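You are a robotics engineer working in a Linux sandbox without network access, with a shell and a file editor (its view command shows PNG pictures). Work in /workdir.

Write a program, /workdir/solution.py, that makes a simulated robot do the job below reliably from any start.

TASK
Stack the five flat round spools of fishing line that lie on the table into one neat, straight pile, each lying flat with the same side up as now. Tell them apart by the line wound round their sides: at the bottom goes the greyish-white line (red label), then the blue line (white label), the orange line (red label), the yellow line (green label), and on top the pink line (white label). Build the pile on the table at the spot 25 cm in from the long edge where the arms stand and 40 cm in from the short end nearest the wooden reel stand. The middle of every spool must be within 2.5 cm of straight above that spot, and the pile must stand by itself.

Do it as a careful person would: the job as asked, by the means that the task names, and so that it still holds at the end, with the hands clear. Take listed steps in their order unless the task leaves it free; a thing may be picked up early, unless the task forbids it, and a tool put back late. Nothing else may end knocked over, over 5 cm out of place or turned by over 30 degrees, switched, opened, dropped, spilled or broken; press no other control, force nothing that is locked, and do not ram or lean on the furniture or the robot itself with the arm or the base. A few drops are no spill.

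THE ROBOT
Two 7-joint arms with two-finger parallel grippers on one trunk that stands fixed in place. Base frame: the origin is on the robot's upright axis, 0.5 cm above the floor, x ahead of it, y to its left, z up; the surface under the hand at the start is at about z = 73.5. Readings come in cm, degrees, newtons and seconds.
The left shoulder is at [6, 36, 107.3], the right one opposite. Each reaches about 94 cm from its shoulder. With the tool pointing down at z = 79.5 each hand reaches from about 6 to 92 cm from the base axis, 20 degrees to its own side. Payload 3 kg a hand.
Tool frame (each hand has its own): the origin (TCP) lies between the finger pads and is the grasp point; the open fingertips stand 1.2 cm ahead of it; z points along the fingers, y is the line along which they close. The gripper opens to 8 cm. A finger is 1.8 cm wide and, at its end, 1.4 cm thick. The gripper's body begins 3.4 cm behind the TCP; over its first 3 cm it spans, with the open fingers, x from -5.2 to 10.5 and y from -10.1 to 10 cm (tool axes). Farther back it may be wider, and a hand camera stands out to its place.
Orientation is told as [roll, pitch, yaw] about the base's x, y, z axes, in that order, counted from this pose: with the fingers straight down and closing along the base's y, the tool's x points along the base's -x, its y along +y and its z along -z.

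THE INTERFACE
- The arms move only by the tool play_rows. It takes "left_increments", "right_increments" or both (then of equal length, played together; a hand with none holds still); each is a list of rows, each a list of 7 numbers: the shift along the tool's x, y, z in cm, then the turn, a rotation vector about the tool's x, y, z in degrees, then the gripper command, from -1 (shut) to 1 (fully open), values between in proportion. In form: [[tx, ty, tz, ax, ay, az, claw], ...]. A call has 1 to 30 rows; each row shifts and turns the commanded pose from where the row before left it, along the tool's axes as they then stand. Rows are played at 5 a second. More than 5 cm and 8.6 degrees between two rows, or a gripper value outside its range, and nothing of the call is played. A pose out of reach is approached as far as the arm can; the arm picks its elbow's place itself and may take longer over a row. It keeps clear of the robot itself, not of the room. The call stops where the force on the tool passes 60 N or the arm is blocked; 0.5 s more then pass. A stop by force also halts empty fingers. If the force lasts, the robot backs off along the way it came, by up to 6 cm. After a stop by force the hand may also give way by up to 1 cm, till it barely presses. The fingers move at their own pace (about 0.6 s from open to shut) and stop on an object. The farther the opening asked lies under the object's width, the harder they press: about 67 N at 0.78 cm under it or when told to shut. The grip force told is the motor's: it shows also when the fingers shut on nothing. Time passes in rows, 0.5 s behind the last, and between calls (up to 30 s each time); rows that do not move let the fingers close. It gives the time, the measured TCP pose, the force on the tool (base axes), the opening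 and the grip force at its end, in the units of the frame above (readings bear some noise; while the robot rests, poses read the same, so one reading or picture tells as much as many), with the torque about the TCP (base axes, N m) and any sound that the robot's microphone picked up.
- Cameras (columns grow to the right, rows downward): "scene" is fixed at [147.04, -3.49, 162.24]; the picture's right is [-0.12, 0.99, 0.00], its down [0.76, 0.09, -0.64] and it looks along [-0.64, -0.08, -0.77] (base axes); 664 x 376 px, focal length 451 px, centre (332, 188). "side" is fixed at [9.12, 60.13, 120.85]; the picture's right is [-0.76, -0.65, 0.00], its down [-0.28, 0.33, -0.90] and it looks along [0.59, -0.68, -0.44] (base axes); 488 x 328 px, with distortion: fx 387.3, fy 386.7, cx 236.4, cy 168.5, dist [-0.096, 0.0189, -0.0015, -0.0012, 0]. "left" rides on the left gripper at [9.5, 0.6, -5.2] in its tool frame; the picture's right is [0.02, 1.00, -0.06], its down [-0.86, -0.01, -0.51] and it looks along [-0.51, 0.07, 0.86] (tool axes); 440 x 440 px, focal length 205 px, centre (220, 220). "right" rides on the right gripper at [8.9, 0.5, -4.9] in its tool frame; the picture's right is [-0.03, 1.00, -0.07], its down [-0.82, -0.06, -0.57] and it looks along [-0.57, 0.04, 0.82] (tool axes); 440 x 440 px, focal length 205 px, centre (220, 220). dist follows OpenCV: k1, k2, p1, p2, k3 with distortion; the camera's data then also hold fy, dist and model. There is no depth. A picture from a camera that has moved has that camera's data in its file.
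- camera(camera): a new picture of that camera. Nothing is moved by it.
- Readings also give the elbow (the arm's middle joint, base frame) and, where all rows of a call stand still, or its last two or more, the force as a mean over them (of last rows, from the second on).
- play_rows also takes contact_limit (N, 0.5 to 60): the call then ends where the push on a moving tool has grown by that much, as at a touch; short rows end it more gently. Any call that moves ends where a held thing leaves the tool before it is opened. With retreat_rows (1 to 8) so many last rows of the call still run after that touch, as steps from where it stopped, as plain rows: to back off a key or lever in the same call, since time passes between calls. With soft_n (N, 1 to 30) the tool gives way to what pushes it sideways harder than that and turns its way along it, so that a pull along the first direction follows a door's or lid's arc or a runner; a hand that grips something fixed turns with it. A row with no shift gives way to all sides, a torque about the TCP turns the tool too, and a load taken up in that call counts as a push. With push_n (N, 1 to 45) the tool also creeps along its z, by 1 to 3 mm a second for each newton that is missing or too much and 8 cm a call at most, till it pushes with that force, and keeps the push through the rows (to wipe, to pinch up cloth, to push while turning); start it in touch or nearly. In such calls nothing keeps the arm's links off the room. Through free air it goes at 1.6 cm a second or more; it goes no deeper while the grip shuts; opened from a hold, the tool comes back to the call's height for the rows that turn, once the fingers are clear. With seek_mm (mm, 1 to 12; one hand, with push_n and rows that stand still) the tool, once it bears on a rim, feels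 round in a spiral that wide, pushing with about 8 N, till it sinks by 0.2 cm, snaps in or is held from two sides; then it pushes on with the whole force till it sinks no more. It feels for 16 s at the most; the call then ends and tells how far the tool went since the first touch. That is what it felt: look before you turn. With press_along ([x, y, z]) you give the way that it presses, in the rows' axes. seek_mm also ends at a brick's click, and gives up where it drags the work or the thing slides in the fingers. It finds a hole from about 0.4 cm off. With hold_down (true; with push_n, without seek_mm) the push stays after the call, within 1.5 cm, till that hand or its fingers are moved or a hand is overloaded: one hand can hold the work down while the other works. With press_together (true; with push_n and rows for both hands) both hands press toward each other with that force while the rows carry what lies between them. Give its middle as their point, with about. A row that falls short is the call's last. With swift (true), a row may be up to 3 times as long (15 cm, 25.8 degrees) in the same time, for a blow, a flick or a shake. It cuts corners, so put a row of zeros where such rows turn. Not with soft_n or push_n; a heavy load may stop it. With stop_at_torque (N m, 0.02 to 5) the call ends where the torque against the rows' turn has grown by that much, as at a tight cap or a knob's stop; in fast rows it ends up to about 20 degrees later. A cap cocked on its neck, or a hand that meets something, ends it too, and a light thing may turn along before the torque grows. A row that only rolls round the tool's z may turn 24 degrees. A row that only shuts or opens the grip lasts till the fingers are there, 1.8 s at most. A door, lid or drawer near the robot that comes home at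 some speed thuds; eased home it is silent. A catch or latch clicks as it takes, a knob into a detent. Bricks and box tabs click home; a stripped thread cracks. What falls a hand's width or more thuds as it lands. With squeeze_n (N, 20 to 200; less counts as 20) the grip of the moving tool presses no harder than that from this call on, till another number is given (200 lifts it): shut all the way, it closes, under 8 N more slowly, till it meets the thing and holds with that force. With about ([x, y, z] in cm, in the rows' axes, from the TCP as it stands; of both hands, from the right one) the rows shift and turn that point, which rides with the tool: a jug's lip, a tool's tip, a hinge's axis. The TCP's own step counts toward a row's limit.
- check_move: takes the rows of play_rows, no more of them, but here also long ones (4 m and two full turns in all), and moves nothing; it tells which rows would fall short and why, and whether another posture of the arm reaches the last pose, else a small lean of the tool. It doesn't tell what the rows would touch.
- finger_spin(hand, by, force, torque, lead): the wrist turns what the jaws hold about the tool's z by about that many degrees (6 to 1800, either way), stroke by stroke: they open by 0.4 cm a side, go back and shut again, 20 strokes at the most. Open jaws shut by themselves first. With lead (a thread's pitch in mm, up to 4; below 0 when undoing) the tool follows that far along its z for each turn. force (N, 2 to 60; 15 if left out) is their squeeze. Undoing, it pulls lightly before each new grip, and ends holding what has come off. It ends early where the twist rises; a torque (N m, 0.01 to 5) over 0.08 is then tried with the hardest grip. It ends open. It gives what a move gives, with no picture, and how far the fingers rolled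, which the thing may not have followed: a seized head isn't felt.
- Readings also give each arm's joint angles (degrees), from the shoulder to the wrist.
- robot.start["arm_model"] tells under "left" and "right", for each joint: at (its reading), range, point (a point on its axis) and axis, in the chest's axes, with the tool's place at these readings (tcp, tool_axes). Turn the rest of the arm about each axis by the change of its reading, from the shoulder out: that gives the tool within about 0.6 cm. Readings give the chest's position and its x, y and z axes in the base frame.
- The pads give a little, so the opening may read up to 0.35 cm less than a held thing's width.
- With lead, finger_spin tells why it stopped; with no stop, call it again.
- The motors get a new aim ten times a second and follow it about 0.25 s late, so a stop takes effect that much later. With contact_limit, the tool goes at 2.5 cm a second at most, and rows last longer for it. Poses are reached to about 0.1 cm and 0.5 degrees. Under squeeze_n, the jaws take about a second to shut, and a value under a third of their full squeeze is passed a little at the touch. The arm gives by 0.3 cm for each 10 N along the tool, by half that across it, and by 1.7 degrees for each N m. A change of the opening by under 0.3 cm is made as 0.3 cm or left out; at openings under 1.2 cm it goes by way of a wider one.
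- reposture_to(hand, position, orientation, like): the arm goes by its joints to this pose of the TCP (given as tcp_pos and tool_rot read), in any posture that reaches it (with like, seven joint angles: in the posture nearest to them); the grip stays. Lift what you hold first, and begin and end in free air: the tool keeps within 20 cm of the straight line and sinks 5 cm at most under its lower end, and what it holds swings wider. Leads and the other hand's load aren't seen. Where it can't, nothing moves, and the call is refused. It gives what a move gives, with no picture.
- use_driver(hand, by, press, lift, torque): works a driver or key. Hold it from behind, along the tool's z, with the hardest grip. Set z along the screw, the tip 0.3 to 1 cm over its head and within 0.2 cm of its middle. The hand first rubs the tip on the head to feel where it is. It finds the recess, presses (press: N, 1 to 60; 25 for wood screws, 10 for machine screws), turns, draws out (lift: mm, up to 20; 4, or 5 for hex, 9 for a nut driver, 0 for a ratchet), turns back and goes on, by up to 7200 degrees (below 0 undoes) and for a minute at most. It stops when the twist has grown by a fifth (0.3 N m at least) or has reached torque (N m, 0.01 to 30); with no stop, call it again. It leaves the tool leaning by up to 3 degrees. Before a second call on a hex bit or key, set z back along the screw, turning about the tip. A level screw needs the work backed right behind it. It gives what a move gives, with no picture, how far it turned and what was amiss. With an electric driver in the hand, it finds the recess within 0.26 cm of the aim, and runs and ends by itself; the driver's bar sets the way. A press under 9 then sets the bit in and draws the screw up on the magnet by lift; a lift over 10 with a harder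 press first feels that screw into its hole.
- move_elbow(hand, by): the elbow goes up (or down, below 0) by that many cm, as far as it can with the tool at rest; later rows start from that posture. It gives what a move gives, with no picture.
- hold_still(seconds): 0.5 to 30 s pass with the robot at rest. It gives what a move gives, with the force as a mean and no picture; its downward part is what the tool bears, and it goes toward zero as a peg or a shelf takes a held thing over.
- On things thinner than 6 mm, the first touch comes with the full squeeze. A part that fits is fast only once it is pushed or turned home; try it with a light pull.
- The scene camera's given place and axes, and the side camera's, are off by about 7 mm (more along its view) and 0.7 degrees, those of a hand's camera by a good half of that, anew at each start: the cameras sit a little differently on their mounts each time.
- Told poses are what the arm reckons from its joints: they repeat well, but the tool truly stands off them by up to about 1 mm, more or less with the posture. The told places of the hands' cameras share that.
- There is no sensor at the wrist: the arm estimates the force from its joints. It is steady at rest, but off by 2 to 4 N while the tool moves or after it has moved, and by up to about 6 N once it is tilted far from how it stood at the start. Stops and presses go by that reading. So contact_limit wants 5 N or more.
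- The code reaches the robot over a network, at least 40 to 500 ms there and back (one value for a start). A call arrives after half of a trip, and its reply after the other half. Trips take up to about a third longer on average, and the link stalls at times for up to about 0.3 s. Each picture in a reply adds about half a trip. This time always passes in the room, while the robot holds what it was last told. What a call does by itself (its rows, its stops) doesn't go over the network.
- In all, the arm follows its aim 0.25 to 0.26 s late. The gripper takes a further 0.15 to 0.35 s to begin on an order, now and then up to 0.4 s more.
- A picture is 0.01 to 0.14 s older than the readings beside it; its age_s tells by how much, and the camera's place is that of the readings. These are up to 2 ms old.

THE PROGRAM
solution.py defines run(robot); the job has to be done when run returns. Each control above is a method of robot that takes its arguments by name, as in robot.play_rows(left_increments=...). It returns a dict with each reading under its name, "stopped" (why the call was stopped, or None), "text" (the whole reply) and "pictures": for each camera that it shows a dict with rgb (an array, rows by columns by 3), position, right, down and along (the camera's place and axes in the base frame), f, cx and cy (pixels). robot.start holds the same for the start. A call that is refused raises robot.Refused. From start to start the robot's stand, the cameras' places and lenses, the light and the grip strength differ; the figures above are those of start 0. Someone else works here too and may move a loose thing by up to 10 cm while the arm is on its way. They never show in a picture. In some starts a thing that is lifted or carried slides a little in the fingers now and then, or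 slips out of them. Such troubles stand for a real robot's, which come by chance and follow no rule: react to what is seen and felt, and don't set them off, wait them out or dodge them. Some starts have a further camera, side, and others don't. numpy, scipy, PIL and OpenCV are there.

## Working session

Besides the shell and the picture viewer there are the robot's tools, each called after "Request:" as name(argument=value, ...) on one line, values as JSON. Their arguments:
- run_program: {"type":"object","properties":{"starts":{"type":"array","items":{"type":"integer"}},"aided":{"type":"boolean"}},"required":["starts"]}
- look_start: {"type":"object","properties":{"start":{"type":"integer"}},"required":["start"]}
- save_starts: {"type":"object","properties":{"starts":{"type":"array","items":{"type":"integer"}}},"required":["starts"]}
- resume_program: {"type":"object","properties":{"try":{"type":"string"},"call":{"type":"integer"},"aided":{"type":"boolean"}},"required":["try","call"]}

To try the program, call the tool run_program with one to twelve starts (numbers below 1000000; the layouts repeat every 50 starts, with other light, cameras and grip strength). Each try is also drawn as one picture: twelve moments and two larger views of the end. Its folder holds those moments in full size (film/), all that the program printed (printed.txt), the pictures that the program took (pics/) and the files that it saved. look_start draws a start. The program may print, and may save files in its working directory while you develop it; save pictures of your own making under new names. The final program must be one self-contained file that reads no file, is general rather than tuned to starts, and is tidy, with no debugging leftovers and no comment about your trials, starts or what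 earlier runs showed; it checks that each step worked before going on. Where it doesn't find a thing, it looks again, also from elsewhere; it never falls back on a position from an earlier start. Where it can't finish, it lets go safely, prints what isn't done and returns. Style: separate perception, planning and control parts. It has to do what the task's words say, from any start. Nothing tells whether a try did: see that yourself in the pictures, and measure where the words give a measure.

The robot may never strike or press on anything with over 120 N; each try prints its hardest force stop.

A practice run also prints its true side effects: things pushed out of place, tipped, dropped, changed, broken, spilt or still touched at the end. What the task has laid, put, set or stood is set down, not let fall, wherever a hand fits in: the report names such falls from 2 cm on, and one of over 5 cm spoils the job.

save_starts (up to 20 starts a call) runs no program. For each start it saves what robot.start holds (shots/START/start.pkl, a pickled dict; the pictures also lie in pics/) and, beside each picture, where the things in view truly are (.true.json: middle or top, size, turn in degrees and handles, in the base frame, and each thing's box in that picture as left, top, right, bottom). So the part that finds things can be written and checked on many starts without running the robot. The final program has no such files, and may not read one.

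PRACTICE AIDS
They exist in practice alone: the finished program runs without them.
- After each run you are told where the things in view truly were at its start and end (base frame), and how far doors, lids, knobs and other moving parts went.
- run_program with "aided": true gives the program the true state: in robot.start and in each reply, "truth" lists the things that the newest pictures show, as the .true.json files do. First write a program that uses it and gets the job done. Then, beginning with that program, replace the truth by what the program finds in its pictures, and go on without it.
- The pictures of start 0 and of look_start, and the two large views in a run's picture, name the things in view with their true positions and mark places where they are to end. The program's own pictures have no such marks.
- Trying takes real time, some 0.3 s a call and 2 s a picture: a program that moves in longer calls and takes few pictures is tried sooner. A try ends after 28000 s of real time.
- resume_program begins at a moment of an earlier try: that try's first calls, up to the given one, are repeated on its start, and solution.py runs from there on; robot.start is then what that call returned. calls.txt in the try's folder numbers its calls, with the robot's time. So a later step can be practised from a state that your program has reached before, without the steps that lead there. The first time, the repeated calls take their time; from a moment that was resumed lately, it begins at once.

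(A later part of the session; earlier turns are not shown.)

Request:
run_program(starts=[141,143,144,145,147], aided=true)

```text
start 141: the program ran to its end; ended at 466 s after 174 calls; force stops 0; side effects: none; picture: runs/032_start141/film.png
truly, at the start (base frame, cm): mono line spool middle [63.4, 15.5, 75.1], turned -87.0 degrees; right table end top [83.7, -2.7, 73.9], turned -88.0 degrees; mono line spool middle [63.3, 26.8, 75.1], turned -107.0 degrees; mono line spool middle [73.5, 19.1, 75.1], turned -102.0 degrees; braid line spool middle [59.9, -18.5, 75.1], turned -72.0 degrees; mono line spool middle [75.5, -19.0, 75.1], turned -105.0 degrees; lid middle [63.2, 45.4, 88.5], turned 95.0 degrees; penetrating oil can middle [63.2, 45.4, 81.6], turned 95.0 degrees; take-up spool middle [74.3, 54.2, 82.3], turned -18.0 degrees; tackle box latch middle [83.9, -22.2, 77.0], turned to -0.0 degrees (shut 0.0, open 80.0); line guide middle [83.1, 57.8, 84.1], slid to 0.0 (shut -5.0, open 3.6); big sinker middle [82.8, 1.8, 74.8], turned -84.0 degrees; small sinker middle [86.7, -14.2, 75.0], turned 9.0 degrees; counter wheel middle [94.3, 51.2, 81.7], turned to -0.0 degrees (shut 0.0, open 360.0); big sinker middle [84.0, -2.1, 74.8], turned -90.0 degrees; counter shoe middle [93.5, 51.8, 78.5], slid to 0.0 (shut 0.0, open 4.0)
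truly, at the end (base frame, cm): mono line spool middle [68.7, -1.3, 75.1], turned -107.0 degrees; right table end top [83.7, -2.7, 73.9], turned -88.0 degrees; mono line spool middle [68.5, -1.3, 77.5], turned -118.0 degrees; mono line spool middle [68.6, -1.3, 79.9], turned -113.0 degrees; braid line spool middle [68.5, -1.4, 82.3], turned -75.0 degrees; mono line spool middle [68.6, -1.4, 84.7], turned -127.0 degrees; lid middle [63.2, 45.4, 88.5], turned 95.0 degrees; tackle box latch middle [83.9, -22.2, 77.0], turned to -0.0 degrees (shut 0.0, open 80.0); penetrating oil can middle [63.2, 45.4, 81.6], turned 95.0 degrees
truly, parts that move: tackle box latch turns from 0 (shut) to 80 (open) degrees: -0 at the start, -0 to -0 on the way, -0 at the end; line guide slides from -50 (shut) to 36 (open) mm: 0 at the start, 0 to 0 on the way, 0 at the end; counter wheel turns from 0 (shut) to 360 (open) degrees: -0 at the start, -0 to -0 on the way, -0 at the end; counter shoe slides from 0 (shut) to 40 (open) mm: 0 at the start, 0 to 0 on the way, 0 at the end; tackle box lid turns from 0 (shut) to 115 (open) degrees: -0 at the start, -0 to -0 on the way, -0 at the end; spool axle turns from 0 (shut) to 360 (open) degrees: 0 at the start, 0 to 0 on the way, 0 at the end; motor shaft turns from 0 (shut) to 360 (open) degrees: -0 at the start, -0 to -0 on the way, -0 at the end; shoe lock screw turns from 0 (shut) to 180 (open) degrees: 0 at the start, 0 to 0 on the way, 0 at the end
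All five spools are stacked on the spot.

start 143: the program ran to its end; ended at 1043 s after 463 calls; force stops 0; side effects: none; picture: runs/032_start143/film.png
truly, at the start (base frame, cm): mono line spool middle [58.1, 4.9, 75.1], turned -84.0 degrees; right table end top [75.2, -16.4, 73.9], turned -97.0 degrees; mono line spool middle [59.1, 15.5, 75.1], turned -85.0 degrees; mono line spool middle [69.9, 5.6, 75.1], turned -113.0 degrees; braid line spool middle [48.4, -29.7, 75.1], turned -81.0 degrees; mono line spool middle [64.2, -30.4, 75.1], turned -82.0 degrees; lid middle [47.7, 32.4, 94.9], turned -165.0 degrees; lid middle [88.6, 6.9, 89.5], turned -56.0 degrees; water bottle middle [47.7, 32.4, 84.5], turned -165.0 degrees; penetrating oil can middle [88.6, 6.9, 82.1], turned -56.0 degrees; big sinker middle [75.0, -11.8, 74.8], turned -93.0 degrees; take-up spool middle [74.7, 41.3, 82.3], turned -27.0 degrees; big sinker middle [75.6, -15.8, 74.8], turned -99.0 degrees; tackle box latch middle [72.1, -35.7, 77.0], turned to -0.0 degrees (shut 0.0, open 80.0); line guide middle [83.9, 43.5, 84.0], slid to 0.0 (shut -5.0, open 3.6); shoe lock screw middle [91.3, 34.3, 77.6], turned to 0.0 degrees (shut 0.0, open 180.0)
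truly, at the end (base frame, cm): mono line spool middle [60.5, -12.5, 75.1], turned -113.0 degrees; right table end top [75.2, -16.4, 73.9], turned -97.0 degrees; mono line spool middle [60.6, -12.5, 77.5], turned -90.0 degrees; mono line spool middle [60.5, -12.6, 79.9], turned -85.0 degrees; braid line spool middle [60.6, -12.5, 82.3], turned -85.0 degrees; mono line spool middle [60.6, -12.6, 84.7], turned -49.0 degrees; lid middle [47.7, 32.4, 94.9], turned -165.0 degrees; water bottle middle [47.7, 32.4, 84.5], turned -165.0 degrees; tackle box latch middle [72.1, -35.7, 77.0], turned to -0.0 degrees (shut 0.0, open 80.0); lid middle [88.6, 6.9, 89.5], turned -56.0 degrees; small sinker middle [76.2, -28.0, 75.0], turned 1.0 degrees
truly, parts that move: tackle box latch turns from 0 (shut) to 80 (open) degrees: -0 at the start, -0 to -0 on the way, -0 at the end; line guide slides from -50 (shut) to 36 (open) mm: 0 at the start, 0 to 0 on the way, 0 at the end; shoe lock screw turns from 0 (shut) to 180 (open) degrees: 0 at the start, 0 to 0 on the way, 0 at the end; tackle box lid turns from 0 (shut) to 115 (open) degrees: -0 at the start, -0 to -0 on the way, -0 at the end; motor shaft turns from 0 (shut) to 360 (open) degrees: -0 at the start, -0 to -0 on the way, -0 at the end; spool axle turns from 0 (shut) to 360 (open) degrees: 0 at the start, 0 to 0 on the way, 0 at the end; counter wheel turns from 0 (shut) to 360 (open) degrees: -0 at the start, -0 to -0 on the way, -0 at the end; reset button slides from 0 (shut) to 3 (open) mm: -0 at the start, -0 to -0 on the way, -0 at the end
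Looking again: the arms cannot carry the yellow spool that way
Looking again: the arms cannot carry the orange spool that way
Looking again: the arms cannot carry the pink spool that way
Looking again: the arms cannot carry the pink spool that way
Looking again: the arms cannot carry the pink spool that way
All five spools are stacked on the spot.

start 144: the program ran to its end; ended at 425 s after 186 calls; force stops 0; side effects: none; picture: runs/032_start144/film.png
truly, at the start (base frame, cm): mono line spool middle [59.5, 14.6, 74.3], turned -93.0 degrees; right table end top [78.9, -5.0, 73.1], turned -93.0 degrees; mono line spool middle [61.6, 26.2, 74.3], turned -77.0 degrees; mono line spool middle [73.5, 17.3, 74.3], turned -105.0 degrees; braid line spool middle [54.5, -18.4, 74.3], turned -95.0 degrees; mono line spool middle [67.8, -21.5, 74.3], turned -81.0 degrees; lid middle [54.6, 45.1, 87.3], turned 29.0 degrees; tackle box latch middle [77.3, -24.4, 76.2], turned to -0.0 degrees (shut 0.0, open 80.0); penetrating oil can middle [54.6, 45.1, 80.6], turned 29.0 degrees; small sinker middle [80.9, -16.6, 74.2], turned 4.0 degrees; tackle box lid middle [86.3, -24.7, 77.4], turned to -0.0 degrees (shut 0.0, open 115.0); fishing float middle [81.0, -34.3, 75.0], turned -93.0 degrees; small sinker middle [84.6, -16.8, 74.2], turned -3.0 degrees; tackle box middle [86.4, -24.9, 75.1], turned -93.0 degrees; fishing float middle [85.8, -32.3, 75.0], turned -93.0 degrees; big sinker middle [79.3, -4.4, 74.0], turned -96.0 degrees
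truly, at the end (base frame, cm): mono line spool middle [64.4, -1.9, 74.3], turned -124.0 degrees; right table end top [78.9, -5.0, 73.1], turned -93.0 degrees; mono line spool middle [64.2, -1.9, 76.7], turned -77.0 degrees; mono line spool middle [64.1, -1.8, 79.1], turned -98.0 degrees; braid line spool middle [64.4, -1.8, 81.5], turned -93.0 degrees; mono line spool middle [64.2, -1.9, 83.9], turned -100.0 degrees; lid middle [54.6, 45.1, 87.3], turned 29.0 degrees; lid middle [93.6, 19.3, 94.1], turned -29.0 degrees; tackle box latch middle [77.3, -24.4, 76.2], turned to -0.0 degrees (shut 0.0, open 80.0); penetrating oil can middle [54.6, 45.1, 80.6], turned 29.0 degrees
truly, parts that move: tackle box latch turns from 0 (shut) to 80 (open) degrees: -0 at the start, -0 to -0 on the way, -0 at the end; tackle box lid turns from 0 (shut) to 115 (open) degrees: -0 at the start, -0 to -0 on the way, -0 at the end; line guide slides from -50 (shut) to 36 (open) mm: 0 at the start, 0 to 0 on the way, 0 at the end; spool axle turns from 0 (shut) to 360 (open) degrees: 0 at the start, 0 to 0 on the way, 0 at the end; motor shaft turns from 0 (shut) to 360 (open) degrees: -0 at the start, -0 to -0 on the way, -0 at the end; shoe lock screw turns from 0 (shut) to 180 (open) degrees: 0 at the start, 0 to 0 on the way, 0 at the end; counter wheel turns from 0 (shut) to 360 (open) degrees: -0 at the start, -0 to -0 on the way, -0 at the end; counter shoe slides from 0 (shut) to 40 (open) mm: 0 at the start, 0 to 0 on the way, 0 at the end
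Looking again: the fingers did not meet the surface
All five spools are stacked on the spot.

start 145: the program ran to its end; ended at 403 s after 176 calls; force stops 0; side effects: none; picture: runs/032_start145/film.png
truly, at the start (base frame, cm): mono line spool middle [60.9, 18.5, 74.9], turned -73.0 degrees; right table end top [81.3, -0.5, 73.7], turned -89.0 degrees; mono line spool middle [61.4, 30.3, 74.9], turned -78.0 degrees; mono line spool middle [73.9, 20.5, 74.9], turned -79.0 degrees; braid line spool middle [56.7, -17.3, 74.9], turned -71.0 degrees; mono line spool middle [70.2, -17.1, 74.9], turned -71.0 degrees; lid middle [79.6, 39.6, 89.9], turned 54.0 degrees; penetrating oil can middle [79.6, 39.6, 82.3], turned 54.0 degrees; lid middle [87.3, 11.4, 94.7], turned -171.0 degrees; tackle box latch middle [80.3, -23.9, 76.7], turned to -0.0 degrees (shut 0.0, open 80.0); take-up spool middle [72.7, 56.6, 82.1], turned -19.0 degrees; water bottle middle [87.3, 11.4, 84.4], turned -171.0 degrees
truly, at the end (base frame, cm): mono line spool middle [65.9, 1.2, 74.9], turned -87.0 degrees; right table end top [81.3, -0.5, 73.7], turned -89.0 degrees; mono line spool middle [66.0, 1.1, 77.3], turned -89.0 degrees; mono line spool middle [66.0, 1.3, 79.7], turned -67.0 degrees; braid line spool middle [66.0, 1.2, 82.1], turned -80.0 degrees; mono line spool middle [65.9, 1.2, 84.5], turned -90.0 degrees; lid middle [87.3, 11.4, 94.7], turned -171.0 degrees; lid middle [79.6, 39.6, 89.9], turned 54.0 degrees; tackle box latch middle [80.3, -23.9, 76.7], turned to -0.0 degrees (shut 0.0, open 80.0); water bottle middle [87.3, 11.4, 84.4], turned -171.0 degrees; penetrating oil can middle [79.6, 39.6, 82.3], turned 54.0 degrees
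truly, parts that move: tackle box latch turns from 0 (shut) to 80 (open) degrees: -0 at the start, -0 to -0 on the way, -0 at the end; tackle box lid turns from 0 (shut) to 115 (open) degrees: -0 at the start, -0 to -0 on the way, -0 at the end; line guide slides from -50 (shut) to 36 (open) mm: 0 at the start, 0 to 0 on the way, 0 at the end; spool axle turns from 0 (shut) to 360 (open) degrees: 0 at the start, 0 to 0 on the way, 0 at the end; motor shaft turns from 0 (shut) to 360 (open) degrees: -0 at the start, -0 to -0 on the way, -0 at the end; reset button slides from 0 (shut) to 3 (open) mm: -0 at the start, -0 to -0 on the way, -0 at the end; shoe lock screw turns from 0 (shut) to 180 (open) degrees: 0 at the start, 0 to 0 on the way, 0 at the end; counter wheel turns from 0 (shut) to 360 (open) degrees: -0 at the start, -0 to -0 on the way, -0 at the end
All five spools are stacked on the spot.

start 147: the program ran to its end; ended at 899 s after 536 calls; force stops 0; side effects: none; picture: runs/032_start147/film.png
truly, at the start (base frame, cm): mono line spool middle [62.4, 17.8, 75.1], turned -91.0 degrees; right table end top [82.1, 1.6, 73.9], turned -87.0 degrees; mono line spool middle [61.4, 31.9, 75.1], turned -99.0 degrees; mono line spool middle [71.7, 23.7, 75.1], turned -99.0 degrees; braid line spool middle [59.2, -14.7, 75.1], turned -104.0 degrees; mono line spool middle [73.3, -14.6, 75.1], turned -102.0 degrees; lid middle [76.4, 42.5, 90.3], turned 146.0 degrees; penetrating oil can middle [76.4, 42.5, 82.5], turned 146.0 degrees; tackle box latch middle [81.1, -21.9, 76.9], turned to -0.0 degrees (shut 0.0, open 80.0); take-up spool middle [72.0, 58.4, 82.3], turned -17.0 degrees; small sinker middle [83.1, -13.9,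 74.9], turned 14.0 degrees; tackle box lid middle [89.7, -20.6, 78.0], turned to -0.0 degrees (shut 0.0, open 115.0); motor shaft middle [73.4, 62.8, 82.3], turned to -0.0 degrees (shut 0.0, open 360.0); fishing float middle [86.3, -30.7, 75.8], turned -83.0 degrees; small sinker middle [86.6, -13.4, 74.9], turned 8.0 degrees; tackle box middle [89.8, -20.8, 75.8], turned -83.0 degrees
truly, at the end (base frame, cm): mono line spool middle [66.9, 3.0, 75.1], turned -145.0 degrees; right table end top [82.1, 1.6, 73.9], turned -87.0 degrees; mono line spool middle [54.3, 10.2, 75.1], turned -134.0 degrees; mono line spool middle [52.0, 10.2, 77.5], turned -171.0 degrees; braid line spool middle [50.0, -2.8, 75.1], turned 153.0 degrees; mono line spool middle [63.1, -20.1, 75.1], turned -120.0 degrees
truly, parts that move: tackle box latch turns from 0 (shut) to 80 (open) degrees: -0 at the start, -0 to -0 on the way, -0 at the end; tackle box lid turns from 0 (shut) to 115 (open) degrees: -0 at the start, -0 to -0 on the way, -0 at the end; motor shaft turns from 0 (shut) to 360 (open) degrees: -0 at the start, -0 to -0 on the way, -0 at the end; line guide slides from -50 (shut) to 36 (open) mm: 0 at the start, 0 to 0 on the way, 0 at the end; spool axle turns from 0 (shut) to 360 (open) degrees: 0 at the start, 0 to 0 on the way, 0 at the end; counter wheel turns from 0 (shut) to 360 (open) degrees: -0 at the start, -0 to -0 on the way, -0 at the end; shoe lock screw turns from 0 (shut) to 180 (open) degrees: 0 at the start, 0 to 0 on the way, 0 at the end; counter shoe slides from 0 (shut) to 40 (open) mm: 0 at the start, 0 to 0 on the way, 0 at the end
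Looking again: not every spool can be seen lying flat
Looking again: not every spool can be seen lying flat
Looking again: not every spool can be seen lying flat
Looking again: not every spool can be seen lying flat
Looking again: not every spool can be seen lying flat
Looking again: not every spool can be seen lying flat
Looking again: not every spool can be seen lying flat
Looking again: not every spool can be seen lying flat
Looking again: there is no room to get at the blue spool
Looking again: not every spool can be seen lying flat
Not finished; not on the pile: blue, orange, yellow, pink (not every spool can be seen lying flat)
```

```bash
cd /workdir
for s in 147 143; do echo == $s; grep -E "^> (carry|slide|survey)|update ->|SETBACK|settle|__init__" runs/032_start$s/log.txt | sed -e 's/np.float64//g; s/np.int64//g; s/array//g' | cut -c1-190 | head -62; done
```

```text
== 147
> survey 0.0
   __init__ -> ('goal', ([66.69,  2.88]), 'z', (73.76), {'left': ([ 0.23,  0.16, -0.09, -0.24, -0.23,  0.39]), 'right': ([-0.07,  0.05,  0.1 , -0.23, -0.04,  0.14])}) cpu 3.3
   update -> (True, [[62.4, 17.8], [61.4, 31.9], [71.8, 23.8], [59.2, -14.8], [73.4, -14.6]], ([0, 0, 0, 0, 0]), 'pic', 12) cpu 1.4
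   settle_heights -> ((73.92999999999999), (2.4200000000000017)) cpu 0.0
   update -> (True, [[62.4, 17.8], [68.9, 35.5], [71.7, 23.7], [59.2, -14.8], [73.4, -14.6]], ([0, 0, 0, 0, 0]), 'pic', 15) cpu 0.2
> carry 0 Carry(pick_axis=(20), place_axis=(0), height=(1.8), to=([66.69,  2.88]), level=0)
   update -> (True, [[66.8, 2.7], [69.0, 35.6], [71.7, 23.7], [59.2, -14.8], [73.4, -14.6]], ([0, 0, 0, 0, 0]), 'pic', 19) cpu 0.2
> slide 1 Slide(hand='left', yaw=(40), lean=15, offset=([-1.3 , -0.75]), to=([57.31, 28.85]))
   update -> (True, [[66.8, 2.7], [57.5, 29.2], [71.7, 23.8], [59.3, -14.8], [73.4, -14.6]], ([0, 0, 0, 0, 0]), 'pic', 22) cpu 0.2
> carry 1 Carry(pick_axis=(10), place_axis=(0), height=(4.2200000000000015), to=([66.69,  2.88]), level=1)
   update -> (True, [[66.9, 3.4], [66.9, 3.1], [71.7, 23.8], [59.2, -14.8], [73.4, -14.6]], ([0, 1, 0, 0, 0]), 'pic', 26) cpu 0.3
> slide 2 Slide(hand='left', yaw=(40), lean=0, offset=([-1.41,  0.51]), to=([56.2 , 29.44]))
   update -> (True, [[66.9, 3.4], [66.8, 3.1], [56.3, 29.4], [59.3, -14.8], [73.4, -14.6]], ([0, 1, 0, 0, 0]), 'pic', 29) cpu 0.2
> carry 2 Carry(pick_axis=(10), place_axis=(0), height=(6.640000000000003), to=([66.69,  2.88]), level=2)
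   update -> (True, [[67.2, 3.1], [66.7, 2.9], [67.0, 3.0], [59.2, -14.8], [73.4, -14.6]], ([0, 1, 2, 0, 0]), 'pic', 33) cpu 0.2
> slide 3 Slide(hand='right', yaw=(0), lean=0, offset=([-1.5,  0. ]), to=([ 56.2, -14.8]))
   update -> (True, [[67.2, 3.1], [66.7, 2.9], [67.0, 3.0], [56.1, -14.7], [73.4, -14.6]], ([0, 1, 2, 0, 0]), 'pic', 36) cpu 0.2
> carry 3 Carry(pick_axis=(0), place_axis=(0), height=(9.060000000000006), to=([66.69,  2.88]), level=3)
   update -> (True, [[66.9, 3.4], [66.7, 2.9], [67.2, 2.6], [66.9, 2.9], [73.4, -14.6]], ([0, 1, 2, 3, 0]), 'pic', 40) cpu 0.3
> slide 4 Slide(hand='right', yaw=(0), lean=15, offset=([-1.41, -0.51]), to=([ 56.49, -20.76]))
   update -> (True, [[67.2, 3.1], [66.7, 2.9], [67.2, 2.6], [66.9, 2.9], [56.3, -20.7]], ([0, 1, 2, 3, 0]), 'pic', 43) cpu 0.3
> carry 4 Carry(pick_axis=(0), place_axis=(0), height=(11.480000000000008), to=([66.69,  2.88]), level=4)
   update -> (False, [[67.2, 3.1], [66.7, 2.9], [67.2, 2.6], [66.9, 2.9], [66.7, 2.9]], ([0, 1, 2, 3, 4]), 'pic', 47) cpu 0.3
> survey 0.0
   update -> (False, [[67.2, 3.1], [66.7, 2.9], [67.2, 2.6], [66.9, 2.9], [66.7, 2.9]], ([0, 1, 2, 3, 4]), 'pic', 59) cpu 1.3
  SETBACK in survey not every spool can be seen lying flat
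   update -> (False, [[67.2, 3.1], [66.7, 2.9], [67.2, 2.6], [66.9, 2.9], [66.7, 2.9]], ([0, 1, 2, 3, 4]), 'pic', 61) cpu 0.2
> survey 2.0
   update -> (False, [[67.2, 3.1], [66.7, 2.9], [67.2, 2.6], [66.9, 2.9], [66.7, 2.9]], ([0, 1, 2, 3, 4]), 'pic', 73) cpu 1.3
  SETBACK in survey not every spool can be seen lying flat
> survey 4.0
   update -> (False, [[67.2, 3.1], [66.7, 2.9], [67.2, 2.6], [66.9, 2.9], [66.7, 2.9]], ([0, 1, 2, 3, 4]), 'pic', 85) cpu 1.4
  SETBACK in survey not every spool can be seen lying flat
> survey 0.0
   update -> (False, [[67.2, 3.1], [66.7, 2.9], [67.2, 2.6], [66.9, 2.9], [66.7, 2.9]], ([0, 1, 2, 3, 4]), 'pic', 97) cpu 1.6
  SETBACK in survey not every spool can be seen lying flat
> survey 2.0
   update -> (False, [[67.2, 3.1], [66.7, 2.9], [67.2, 2.6], [66.9, 2.9], [66.7, 2.9]], ([0, 1, 2, 3, 4]), 'pic', 109) cpu 1.6
  SETBACK in survey not every spool can be seen lying flat
> survey 4.0
   update -> (False, [[67.2, 3.1], [66.7, 2.9], [67.2, 2.6], [66.9, 2.9], [66.7, 2.9]], ([0, 1, 2, 3, 4]), 'pic', 121) cpu 1.5
  SETBACK in survey not every spool can be seen lying flat
> survey 0.0
   update -> (False, [[67.2, 3.1], [66.7, 2.9], [67.2, 2.6], [66.9, 2.9], [66.7, 2.9]], ([0, 1, 2, 3, 4]), 'pic', 133) cpu 1.5
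  SETBACK in survey not every spool can be seen lying flat
> survey 2.0
   update -> (True, [[66.9, 3.4], [87.9, -29.3], [51.0, 8.5], [57.6, 1.6], [66.9, 3.5]], ([0, 0, 0, 0, 1]), 'pic', 145) cpu 1.7
> carry 4 Carry(pick_axis=(0), place_axis=(-10), height=(4.2200000000000015), to=([ 62.72, -20.16]), level=0)
   update -> (False, [[66.9, 3.4], [87.9, -29.3], [51.0, 8.5], [57.6, 1.6], [62.7, -20.2]], ([0, 0, 0, 0, 0]), 'pic', 149) cpu 0.2
> survey 2.0
   update -> (False, [[66.9, 3.4], [87.9, -29.3], [51.0, 8.5], [57.6, 1.6], [62.7, -20.2]], ([0, 0, 0, 0, 0]), 'pic', 161) cpu 1.3
  SETBACK in survey not every spool can be seen lying flat
> survey 4.0
   update -> (True, [[67.2, 4.2], [88.0, -29.1], [51.6, 8.8], [57.6, 1.6], [63.0, -20.2]], ([0, 0, 0, 0, 0]), 'pic', 173) cpu 1.3
> slide 0 Slide(hand='left', yaw=(0), lean=0, offset=([0.51, 1.41]), to=([72.84, 19.7 ]))
   update -> (False, [[72.8, 19.7], [88.0, -29.1], [51.6, 8.8], [57.6, 1.6], [63.0, -20.2]], ([0, 0, 0, 0, 0]), 'pic', 176) cpu 0.2
> survey 4.0
   update -> (True, [[72.8, 19.6], [87.9, -29.1], [51.6, 8.8], [57.6, 1.6], [63.0, -20.2]], ([0, 0, 0, 0, 0]), 'pic', 188) cpu 1.3
> slide 3 Slide(hand='left', yaw=(-60), lean=0, offset=([-1.3 , -0.75]), to=([49.81, -2.9 ]))
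   update -> (False, [[72.8, 19.6], [87.9, -29.1], [51.6, 8.8], [49.8, -2.9], [63.0, -20.2]], ([0, 0, 0, 0, 0]), 'pic', 191) cpu 0.2
> survey 4.0
   update -> (True, [[72.8, 19.6], [88.0, -29.1], [51.6, 8.8], [50.0, -2.8], [63.0, -20.2]], ([0, 0, 0, 0, 0]), 'pic', 203) cpu 1.3
== 143
> survey 0.0
   __init__ -> ('goal', ([ 60.4 , -12.58]), 'z', (73.14), {'left': ([ 0.2 , -0.04,  0.5 , -0.39,  0.33,  0.24]), 'right': ([ 0.52, -0.16, -0.49, -0.19, -0.53, -0.41])}) cpu 2.8
   update -> (True, [[58.2, 4.8], [59.2, 15.4], [70.0, 5.4], [48.4, -30.0], [64.2, -30.6]], ([0, 0, 0, 0, 0]), 'pic', 12) cpu 1.4
   settle_heights -> ((73.89), (2.3999999999999915)) cpu 0.0
   update -> (True, [[58.2, 4.8], [59.2, 15.5], [70.0, 5.4], [48.4, -29.9], [64.2, -30.4]], ([0, 0, 0, 0, 0]), 'pic', 15) cpu 0.2
> slide 0 Slide(hand='left', yaw=(0), lean=0, offset=([-1.41, -0.51]), to=([52.56,  2.75]))
   update -> (True, [[52.6, 2.8], [59.2, 15.5], [70.0, 5.5], [48.4, -29.9], [64.2, -30.4]], ([0, 0, 0, 0, 0]), 'pic', 18) cpu 0.2
> carry 0 Carry(pick_axis=(10), place_axis=(-10), height=(1.8), to=([ 60.4 , -12.58]), level=0)
   update -> (True, [[60.8, -12.6], [59.2, 15.5], [70.0, 5.5], [48.4, -29.9], [64.2, -30.4]], ([0, 0, 0, 0, 0]), 'pic', 22) cpu 0.2
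> slide 1 Slide(hand='right', yaw=(0), lean=0, offset=([-0.75, -1.3 ]), to=([50.95,  1.21]))
   update -> (True, [[60.8, -12.6], [50.8, 1.3], [70.0, 5.5], [48.4, -29.9], [64.2, -30.4]], ([0, 0, 0, 0, 0]), 'pic', 25) cpu 0.2
> carry 1 Carry(pick_axis=(0), place_axis=(-10), height=(4.199999999999991), to=([ 60.4 , -12.58]), level=1)
   update -> (True, [[60.7, -12.1], [60.8, -12.8], [70.0, 5.5], [48.4, -29.9], [64.2, -30.4]], ([0, 1, 0, 0, 0]), 'pic', 29) cpu 0.2
> slide 2 Slide(hand='left', yaw=(0), lean=0, offset=([-1.48,  0.26]), to=([64.09,  6.54]))
   update -> (True, [[60.9, -12.3], [60.8, -12.7], [64.0, 6.6], [48.4, -29.9], [64.2, -30.4]], ([0, 1, 0, 0, 0]), 'pic', 32) cpu 0.2
> carry 2 Carry(pick_axis=(-40), place_axis=(-10), height=(6.599999999999983), to=([ 60.4 , -12.58]), level=2)
   update -> (True, [[60.9, -12.6], [60.7, -12.8], [60.6, -12.6], [48.4, -29.9], [64.2, -30.5]], ([0, 1, 2, 0, 0]), 'pic', 36) cpu 0.2
> slide 3 Slide(hand='right', yaw=(0), lean=0, offset=([ 1.41, -0.51]), to=([ 52.63, -31.44]))
   update -> (True, [[60.9, -12.3], [60.7, -12.8], [60.6, -12.6], [52.6, -31.8], [64.2, -30.4]], ([0, 1, 2, 0, 0]), 'pic', 39) cpu 0.2
> carry 3 Carry(pick_axis=(10), place_axis=(-10), height=(8.999999999999975), to=([ 60.4 , -12.58]), level=3)
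  SETBACK in carry the arms cannot carry the yellow spool that way
   update -> (True, [[60.9, -12.3], [60.7, -12.8], [60.6, -12.6], [52.6, -31.8], [64.2, -30.4]], ([0, 1, 2, 0, 0]), 'pic', 43) cpu 0.2
> slide 3 Slide(hand='right', yaw=(10), lean=15, offset=([-0.26,  1.48]), to=([46.61,  2.18]))
   update -> (True, [[60.9, -12.3], [60.7, -12.8], [60.6, -12.6], [46.7, 2.0], [64.2, -30.4]], ([0, 1, 2, 0, 0]), 'pic', 46) cpu 0.2
> carry 3 Carry(pick_axis=(-10), place_axis=(-10), height=(8.999999999999975), to=([ 60.4 , -12.58]), level=3)
   update -> (True, [[61.2, -10.6], [60.4, -12.1], [60.9, -12.8], [60.5, -12.5], [64.2, -30.4]], ([0, 2, 1, 3, 0]), 'pic', 50) cpu 0.3
> carry 3 Carry(pick_axis=(-10), place_axis=(-20), height=(8.999999999999975), to=([47.97,  2.46]), level=0)
   update -> (True, [[61.4, -10.6], [61.2, -10.8], [61.1, -10.6], [48.1, 2.4], [64.2, -30.4]], ([0, 1, 2, 0, 0]), 'pic', 54) cpu 0.2
> carry 2 Carry(pick_axis=(-10), place_axis=(10), height=(6.599999999999983), to=([ 50.6 , -28.76]), level=0)
  SETBACK in carry the arms cannot carry the orange spool that way
> survey 4.0
   update -> (True, [[61.2, -10.3], [61.2, -11.1], [61.0, -10.6], [48.2, 2.3], [64.2, -30.6]], ([0, 1, 2, 0, 0]), 'pic', 68) cpu 1.3
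> carry 2 Carry(pick_axis=(-10), place_axis=(20), height=(6.599999999999983), to=([ 46.72, -18.83]), level=0)
   update -> (True, [[61.4, -10.6], [61.2, -10.9], [46.8, -18.8], [48.1, 2.4], [64.2, -30.4]], ([0, 1, 0, 0, 0]), 'pic', 72) cpu 0.3
> carry 1 Carry(pick_axis=(-10), place_axis=(-30), height=(4.199999999999991), to=([69.93, 13.09]), level=0)
   update -> (True, [[61.4, -10.8], [70.2, 13.1], [46.8, -18.9], [48.1, 2.4], [64.2, -30.5]], ([0, 0, 0, 0, 0]), 'pic', 76) cpu 0.2
> slide 0 Slide(hand='right', yaw=(0), lean=0, offset=([-1.3 ,  0.75]), to=([57.5 , -8.55]))
   update -> (True, [[57.4, -8.6], [70.2, 13.1], [46.8, -18.8], [48.1, 2.4], [64.2, -30.4]], ([0, 0, 0, 0, 0]), 'pic', 79) cpu 0.2
> carry 0 Carry(pick_axis=(-10), place_axis=(-20), height=(3.8), to=([ 60.4 , -12.58]), level=0)
   update -> (True, [[60.6, -12.6], [70.2, 13.1], [46.8, -18.8], [48.1, 2.4], [64.2, -30.4]], ([0, 0, 0, 0, 0]), 'pic', 83) cpu 0.3
> carry 1 Carry(pick_axis=(-30), place_axis=(-10), height=(4.199999999999991), to=([ 60.4 , -12.58]), level=1)
   update -> (True, [[60.9, -12.3], [60.6, -12.6], [46.8, -18.8], [48.1, 2.4], [64.2, -30.4]], ([0, 1, 0, 0, 0]), 'pic', 87) cpu 0.2
> carry 2 Carry(pick_axis=(20), place_axis=(-10), height=(6.599999999999983), to=([ 60.4 , -12.58]), level=2)
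   update -> (True, [[60.7, -12.3], [60.4, -12.6], [60.6, -12.7], [48.1, 2.4], [64.2, -30.4]], ([0, 1, 2, 0, 0]), 'pic', 91) cpu 0.2
> carry 3 Carry(pick_axis=(-20), place_axis=(-10), height=(8.999999999999975), to=([ 60.4 , -12.58]), level=3)
   update -> (True, [[60.7, -12.6], [60.4, -12.6], [60.7, -12.8], [60.6, -12.6], [64.2, -30.4]], ([0, 1, 2, 3, 0]), 'pic', 95) cpu 0.3
> slide 4 Slide(hand='right', yaw=(0), lean=15, offset=([-1.3 , -0.75]), to=([ 52.51, -37.15]))
   update -> (True, [[60.7, -12.3], [60.4, -12.6], [60.7, -12.8], [60.6, -12.6], [52.6, -37.1]], ([0, 1, 2, 3, 0]), 'pic', 98) cpu 0.2
> carry 4 Carry(pick_axis=(10), place_axis=(-10), height=(11.399999999999967), to=([ 60.4 , -12.58]), level=4)
  SETBACK in carry the arms cannot carry the pink spool that way
   update -> (True, [[60.7, -12.3], [60.4, -12.6], [60.2, -12.8], [60.7, -12.6], [52.6, -37.1]], ([0, 1, 2, 3, 0]), 'pic', 102) cpu 0.3
> carry 4 Carry(pick_axis=(10), place_axis=(-10), height=(11.399999999999967), to=([ 60.4 , -12.58]), level=4)
  SETBACK in carry the arms cannot carry the pink spool that way
> survey 2.0
   update -> (True, [[60.4, -12.3], [60.7, -12.8], [60.4, -13.1], [60.6, -12.6], [52.6, -37.2]], ([0, 1, 2, 3, 0]), 'pic', 116) cpu 1.7
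> slide 4 Slide(hand='right', yaw=(0), lean=0, offset=([-1.15,  0.96]), to=([ 49.15, -34.31]))
   update -> (True, [[60.7, -12.3], [60.4, -12.6], [60.7, -13.1], [60.6, -12.6], [49.2, -34.2]], ([0, 1, 2, 3, 0]), 'pic', 119) cpu 0.3
> carry 4 Carry(pick_axis=(10), place_axis=(-10), height=(11.399999999999967), to=([ 60.4 , -12.58]), level=4)
  SETBACK in carry the arms cannot carry the pink spool that way
   update -> (True, [[60.7, -12.3], [60.4, -12.6], [60.7, -13.1], [60.7, -12.7], [49.2, -34.3]], ([0, 1, 2, 3, 0]), 'pic', 123) cpu 0.3
> slide 4 Slide(hand='right', yaw=(0), lean=0, offset=([0. , 1.5]), to=([49.2,  0.2]))
   update -> (True, [[60.9, -12.3], [60.4, -12.6], [60.9, -12.8], [60.7, -12.6], [49.2, 0.0]], ([0, 1, 2, 3, 0]), 'pic', 126) cpu 0.3
```

```bash
cd /workdir && cat mkrev.py t_upd.py pt.py data.py
```

```text
# caches, for each run with real perception, the Scene after its touch + the review views with logged results
from pt import *
import re
from multiprocessing import Pool
runs=[p for a in ('020_*','021_*','025_*','026_*') for p in sorted(glob.glob('/workdir/runs/'+a))]
def one(p):
    R=load(p)['rec']; t=open(p+'/log.txt').read()
    sc=Scene([mkview(r) for r in R[:12]]); a,b=[float(x) for x in re.findall(r'touch -> ([\d.]+)',t)[:2]]
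    z,th=[float(x) for x in re.search(r'settle_heights -> \(np.float64\(([\d.]+)\), np.float64\(([\d.]+)',t).groups()]
    sc.settle_heights(z-sc.table_z,z+th-sc.table_z); out=[]
    for m in re.finditer(r"update -> \((\w+), (\[\[.*\]\]), array\((.*)\), 'pic', (\d+)\)",t):
        n=int(m[4]); k=2 if R[n-1]['tag']=='review' else 12
        rs=[dict(r,truth=None,pic={a:b for a,b in r['pic'].items() if a!='rgb'}) for r in R[n-k:n]]
        out.append(dict(ok=m[1]=='True',centres=np.array(eval(m[2])),levels=np.array(eval(m[3])),recs=rs,prev=R[n-k-1]['tag'] if n>k else ''))
    d=dict(sc.__dict__); d['table']=sc.table.__dict__
    return p.split('/')[-1],dict(scene=d,steps=out)
if __name__=='__main__': pickle.dump(dict(Pool(2).map(one,runs)),open('rev.pkl','wb'))
def mkscene(d):
    sc=Scene.__new__(Scene); sc.__dict__=dict(d); sc.table=Table.__new__(Table); sc.table.__dict__=d['table']; return sc
def views(st):
    for r in st['recs']: r['pic']['rgb']=cv2.imdecode(r['pic']['png'],1)
    return [mkview(r) for r in st['recs']]
from mkrev import *
import pt,itertools,sys
D=pickle.load(open('rev.pkl','rb'))
M=[]
def lsa(C):
    c=sorted(C[range(5),q].sum() for q in itertools.permutations(range(C.shape[1]),5)) if C.shape[1]<9 else [0,9]
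    M.append(c[1]-c[0]); return linear_sum_assignment(C)
pt.linear_sum_assignment=lsa
def one(name):
    d=D[name]; sc=mkscene(d['scene']); out=[]; M.clear(); far=0
    sc.table.goal=np.array([float(x) for x in re.search(r"'goal', array\(\[\s*([\d.]+)\s*,\s*(-?[\d.]+)",open(f'runs/{name}/log.txt').read()).groups()])
    for st in d['steps']:
        if st['prev'].startswith('carry'):
            i=int(st['prev'][-1])
            if st['levels'][i]==i and norm(st['centres'][i]-sc.table.goal)<2 or name.endswith('129'): sc.centres[i]=sc.table.goal; sc.levels[i]=i
        elif st['prev'].startswith('slide'):
            i=int(st['prev'][-1]); sc.centres[i]=st['centres'][i]
        ok=sc.update(views(st))
        old=int(np.cumprod((st['levels']==np.arange(5))&(norm(st['centres']-sc.table.goal)<.9)).sum())
        if old>1: far=max(far,norm(sc.centres[:old-1]-sc.table.goal).max())
        if ok!=st['ok'] or sc.stacked()!=old or (sc.levels!=st['levels']).any() or norm(sc.centres-st['centres']).max()>1.1:
            print(f"{name} {st['prev']} {ok} {sc.stacked()}/{old} {sc.levels} {norm(sc.centres-sc.table.goal)} m{M[-1]:.2f}")
    return '%s m%.2f f%.1f'%(name[9:],min(M),far)
print(' | '.join(Pool(2).map(one,[k for k in D if not sys.argv[1:] or k[9:] in sys.argv[1:]])))
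from data import *
exec(''.join(open(f'/workdir/src/{f}.py').read() for f in ('a_head','b_see','c_plan','d_control')))
np.set_printoptions(precision=2,suppress=True,linewidth=200)
from PIL import Image
def mkview(r): return View(r['hand'],r['pic'],tool_axes(*r['state'][r['hand']+'_tool_rot']))
def table(d):
    o,ex,ey=tr.frame(d['truth']); return o[2],o[:2]-15*ex+2*ey,ex,ey
import pickle,glob,numpy as np,cv2,tr
def load(path):
    d=pickle.load(open(path+'/rec.pkl','rb'))
    for r in d['rec']:
        if 'png' in r['pic']: r['pic']['rgb']=cv2.imdecode(r['pic']['png'],1)
    return d
def spools(th): return np.array([t['centre'] for t in th if 'line spool' in t['name'] and min(t['size'])<3])
RUNS=sorted(glob.glob('/workdir/runs/012_*')+glob.glob('/workdir/runs/016_*'),key=lambda p:int(p.split('start')[1]))
```

```bash
cd /workdir; awk '/> carry 4/{c++} c==1' runs/032_start147/log.txt | head -20 | cut -c1-260; echo; awk '/> carry 3/{c++} c==2' runs/032_start143/log.txt | head -17 | cut -c1-260; echo; grep -B8 -A1 -m1 "SETBACK" runs/032_start144/log.txt | cut -c1-220
```

```text
> carry 4 Carry(pick_axis=np.int64(0), place_axis=np.int64(0), height=np.float64(11.480000000000008), to=array([66.69,  2.88]), level=4)
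      #161 t376 l [55.96, -14.18, 103.98] [-0.2, -18.0, -90.5] F[0.8, -0.3, -0.9] r [56.23, -27.11, 103.9] [0.2, -18.2, 89.5] F[1.2, -1.4, -0.9]  
      #162 t384 l [56.01, -14.24, 87.43] [-0.2, -18.1, -90.4] F[-1.0, -0.2, 0.5] r [56.22, -27.1, 87.33] [0.2, -18.2, 89.4] F[1.1, -1.4, -0.4] 12.0 
   close_look -> (np.float64(0.09999999999995879), array([ 56.3, -20.6]), 'pic', 45) cpu 0.0
      check every row is in reach
      #166 t389 l [55.95, -14.16, 78.59] [-0.2, -18.1, -90.4] F[-1.5, -0.3, 0.5] r [56.21, -27.04, 78.49] [0.2, -18.2, 89.4] F[0.0, -0.9, 0.2] 12.0 
      #167 t392 l [55.97, -14.2, 76.09] [-0.2, -18.1, -90.4] F[-0.8, -0.9, 1.4] r [56.2, -27.01, 76.05] [0.2, -18.2, 89.4] F[0.3, -2.6, 0.9] 12.0 
      #168 t394 l [56.08, -15.49, 76.11] [-0.3, -17.9, -90.0] F[-0.9, 7.6, 2.1] r [56.23, -25.76, 76.04] [0.1, -17.9, 89.2] F[0.7, -10.7, -1.1]  
      #169 t395 l [56.14, -15.54, 76.09] [-0.2, -17.8, -89.8] F[-1.1, 11.8, 3.3] r [56.27, -25.74, 76.04] [0.1, -17.8, 89.0] F[0.5, -15.7, -1.3]  
      #170 t396 l [56.21, -15.53, 76.08] [-0.3, -17.7, -89.5] F[-0.6, 15.7, 2.1] r [56.27, -25.71, 76.04] [0.1, -17.6, 88.8] F[0.7, -19.3, -1.2]  
      #171 t399 l [56.3, -15.53, 87.37] [-0.4, -17.5, -89.4] F[0.1, 16.7, -2.3] r [56.25, -25.63, 87.54] [0.1, -17.7, 88.8] F[0.6, -16.9, -2.7]  
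      #172 t404 l [66.74, 7.72, 87.58] [-0.2, -17.7, -89.5] F[1.8, 14.1, -0.1] r [66.75, -2.37, 87.33] [0.3, -17.5, 89.1] F[-1.6, -17.6, -0.1]  
      #173 t405 l [66.77, 7.79, 86.44] [-0.2, -17.7, -89.4] F[1.3, 15.5, 1.3] r [66.81, -2.32, 86.23] [0.3, -17.6, 89.1] F[-1.0, -16.4, 1.0]  
      #174 t407 l [66.81, 7.88, 85.91] [-0.2, -17.7, -89.3] F[-0.2, -0.4, 0.1] r [66.84, -2.3, 85.77] [0.3, -17.7, 89.2] F[-0.1, -2.6, -1.5] 6.0 STOP stopped in row 8 (left hand): the force on the tool changed by as much as was asked; the commanded pose now li
      #175 t410 l [66.77, 9.99, 85.98] [-0.2, -17.8, -89.4] F[-0.5, -0.4, -0.8] r [66.85, -4.38, 85.85] [0.3, -17.8, 89.1] F[1.0, 0.9, -1.3]  
> review
      #176 t412 l [66.74, 9.99, 103.97] [0.1, -17.7, -89.4] F[-0.5, -0.2, -0.4] r [66.79, -4.42, 103.96] [0.2, -17.8, 89.2] F[0.6, -1.4, -0.4]  
      #177 t414 l [58.62, 20.93, 112.95] [0.1, 0.0, -29.8] F[1.1, -1.9, -0.8] r [58.72, -15.21, 112.98] [0.0, -0.2, 29.7] F[1.3, 0.2, -0.4]  
   update -> (False, [[67.2, 3.1], [66.7, 2.9], [67.2, 2.6], [66.9, 2.9], [66.7, 2.9]], array([0, 1, 2, 3, 4]), 'pic', 47) cpu 0.3
> survey 0.0

> carry 3 Carry(pick_axis=np.int64(-10), place_axis=np.int64(-10), height=np.float64(8.999999999999975), to=array([ 60.4 , -12.58]), level=3)
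      #163 t388 l [47.57, 8.45, 103.57] [-0.1, -17.9, -100.6] F[0.2, 2.9, 4.0] r [45.63, -4.31, 103.83] [-0.2, -17.8, 79.8] F[1.7, -0.7, 1.8]  
      #164 t395 l [47.55, 8.54, 87.04] [-0.1, -17.9, -100.5] F[0.2, 2.1, 3.5] r [45.63, -4.39, 87.25] [-0.2, -17.8, 80.3] F[1.3, -1.0, 2.0] 12.0 
   close_look -> (np.float64(0.10000000000003872), array([46.7,  1.9]), 'pic', 48) cpu 0.0
      check every row is in reach
      #168 t400 l [47.51, 8.54, 78.22] [-0.1, -17.9, -100.5] F[-0.7, 1.8, 2.8] r [45.62, -4.45, 78.49] [-0.2, -17.8, 80.3] F[0.6, 0.2, 2.2] 12.0 
      #169 t404 l [47.49, 8.57, 75.73] [-0.1, -17.9, -100.5] F[0.0, 2.6, 1.7] r [45.65, -4.5, 75.99] [-0.2, -17.8, 80.3] F[0.2, 0.3, 2.1] 12.0 
      #170 t406 l [47.33, 7.11, 75.74] [-0.1, -17.7, -100.1] F[1.8, 9.0, 0.1] r [45.88, -3.02, 75.98] [-0.1, -17.7, 80.3] F[-2.4, -5.4, 3.9]  
      #171 t407 l [47.36, 7.1, 75.75] [-0.1, -17.6, -99.9] F[3.6, 10.7, 1.4] r [45.88, -2.99, 75.98] [-0.1, -17.6, 80.1] F[-3.6, -8.6, 4.2]  
      #172 t408 l [47.44, 7.09, 75.76] [-0.1, -17.5, -99.6] F[6.2, 14.5, 0.5] r [45.9, -2.97, 75.98] [-0.1, -17.5, 79.9] F[-4.4, -13.7, 5.9]  
      #173 t410 l [47.44, 7.07, 84.72] [-0.1, -17.5, -99.5] F[5.5, 17.4, -1.6] r [45.89, -2.95, 84.74] [0.0, -17.3, 79.8] F[-4.8, -14.5, -0.1]  
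      #174 t414 l [61.11, -7.36, 84.42] [-0.2, -17.4, -99.6] F[6.8, 15.3, -0.6] r [59.57, -17.39, 85.05] [0.0, -17.5, 80.0] F[-4.7, -13.9, 1.3]  
      #175 t416 l [61.15, -7.37, 83.36] [-0.1, -17.4, -99.5] F[5.6, 14.9, 1.8] r [59.61, -17.39, 84.01] [-0.1, -17.4, 79.9] F[-4.3, -13.5, 2.4]  
      #176 t418 l [61.22, -7.31, 82.95] [0.1, -17.4, -99.5] F[1.1, 2.3, 2.0] r [59.58, -17.41, 83.43] [0.0, -17.5, 79.7] F[-0.2, -1.3, 2.5] 6.0 STOP stopped in row 8 (left hand): the force on the tool changed by as much as was asked; the commanded pose now lie
      #177 t420 l [61.53, -5.31, 82.98] [0.1, -17.5, -99.6] F[-0.1, 1.9, 1.6] r [59.21, -19.5, 83.39] [-0.1, -17.5, 79.8] F[0.2, 0.1, 1.5]  
> review
      #178 t422 l [61.49, -5.26, 103.82] [0.0, -17.5, -99.5] F[-0.8, 3.0, -0.5] r [59.18, -19.48, 103.85] [0.0, -17.4, 79.8] F[1.3, -0.8, 1.4]  

   transfer -> Slide(hand='left', yaw=np.int64(-50), lean=0, offset=array([-1.48, -0.26]), to=array([51.24, 13.29])) cpu 2.2
> slide 2 Slide(hand='left', yaw=np.int64(-50), lean=0, offset=array([-1.48, -0.26]), to=array([51.24, 13.29]))
      #97 t221 l [71.95, 16.86, 103.27] [-0.2, 0.2, -50.0] F[-1.0, 0.7, 0.1] r [42.08, -52.07, 112.17] [0.4, 0.2, 0.0] F[1.0, 0.6, -1.0]  
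      #98 t226 l [71.96, 16.89, 91.75] [-0.2, 0.1, -49.9] F[-0.1, 0.0, -1.0] 12.0 
   close_look -> (np.float64(1.5668232628627226e-13), array([73.4, 17.2]), 'pic', 30) cpu 0.0
      #100 t232 l [71.96, 16.89, 80.76] [-0.2, 0.1, -49.9] F[-1.0, 0.5, -0.7] 12.0 
      #101 t234 l [71.95, 16.85, 77.49] [-0.2, 0.1, -49.9] F[0.0, 1.1, -0.1] 12.0 
      #102 t237 l [71.95, 16.87, 76.15] [-0.2, 0.1, -49.9] F[0.3, 0.0, 0.2] 6.0 
  SETBACK in touch the fingers did not meet the surface
  SETBACK in slide the fingers did not meet the surface
```

```bash
cd /workdir && diff <(sed -n '/^# -* control/,/^# ---- practice/p' runs/026_start130/solution.py) <(sed -n '/^# -* control/,$p' solution_031.py) | head -120
```

```text
233c233
<         """Clasps a spool between both hands and sets it on the pile."""
---
>         """Clasps a spool between both hands, carries it over and sets it down."""
235c235
<         axis, goal = carry.pick_axis, scene.table.goal
---
>         axis, goal = carry.pick_axis, carry.to
240c240
<         down = index * scene.thickness + CLASP_HEIGHT
---
>         down = carry.level * scene.thickness + CLASP_HEIGHT
264c264
<         scene.centres[index], scene.levels[index] = goal, index
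---
>         scene.centres[index], scene.levels[index] = goal, carry.level
307,309d306
< 
< 
< # ---- practice-only recording
```

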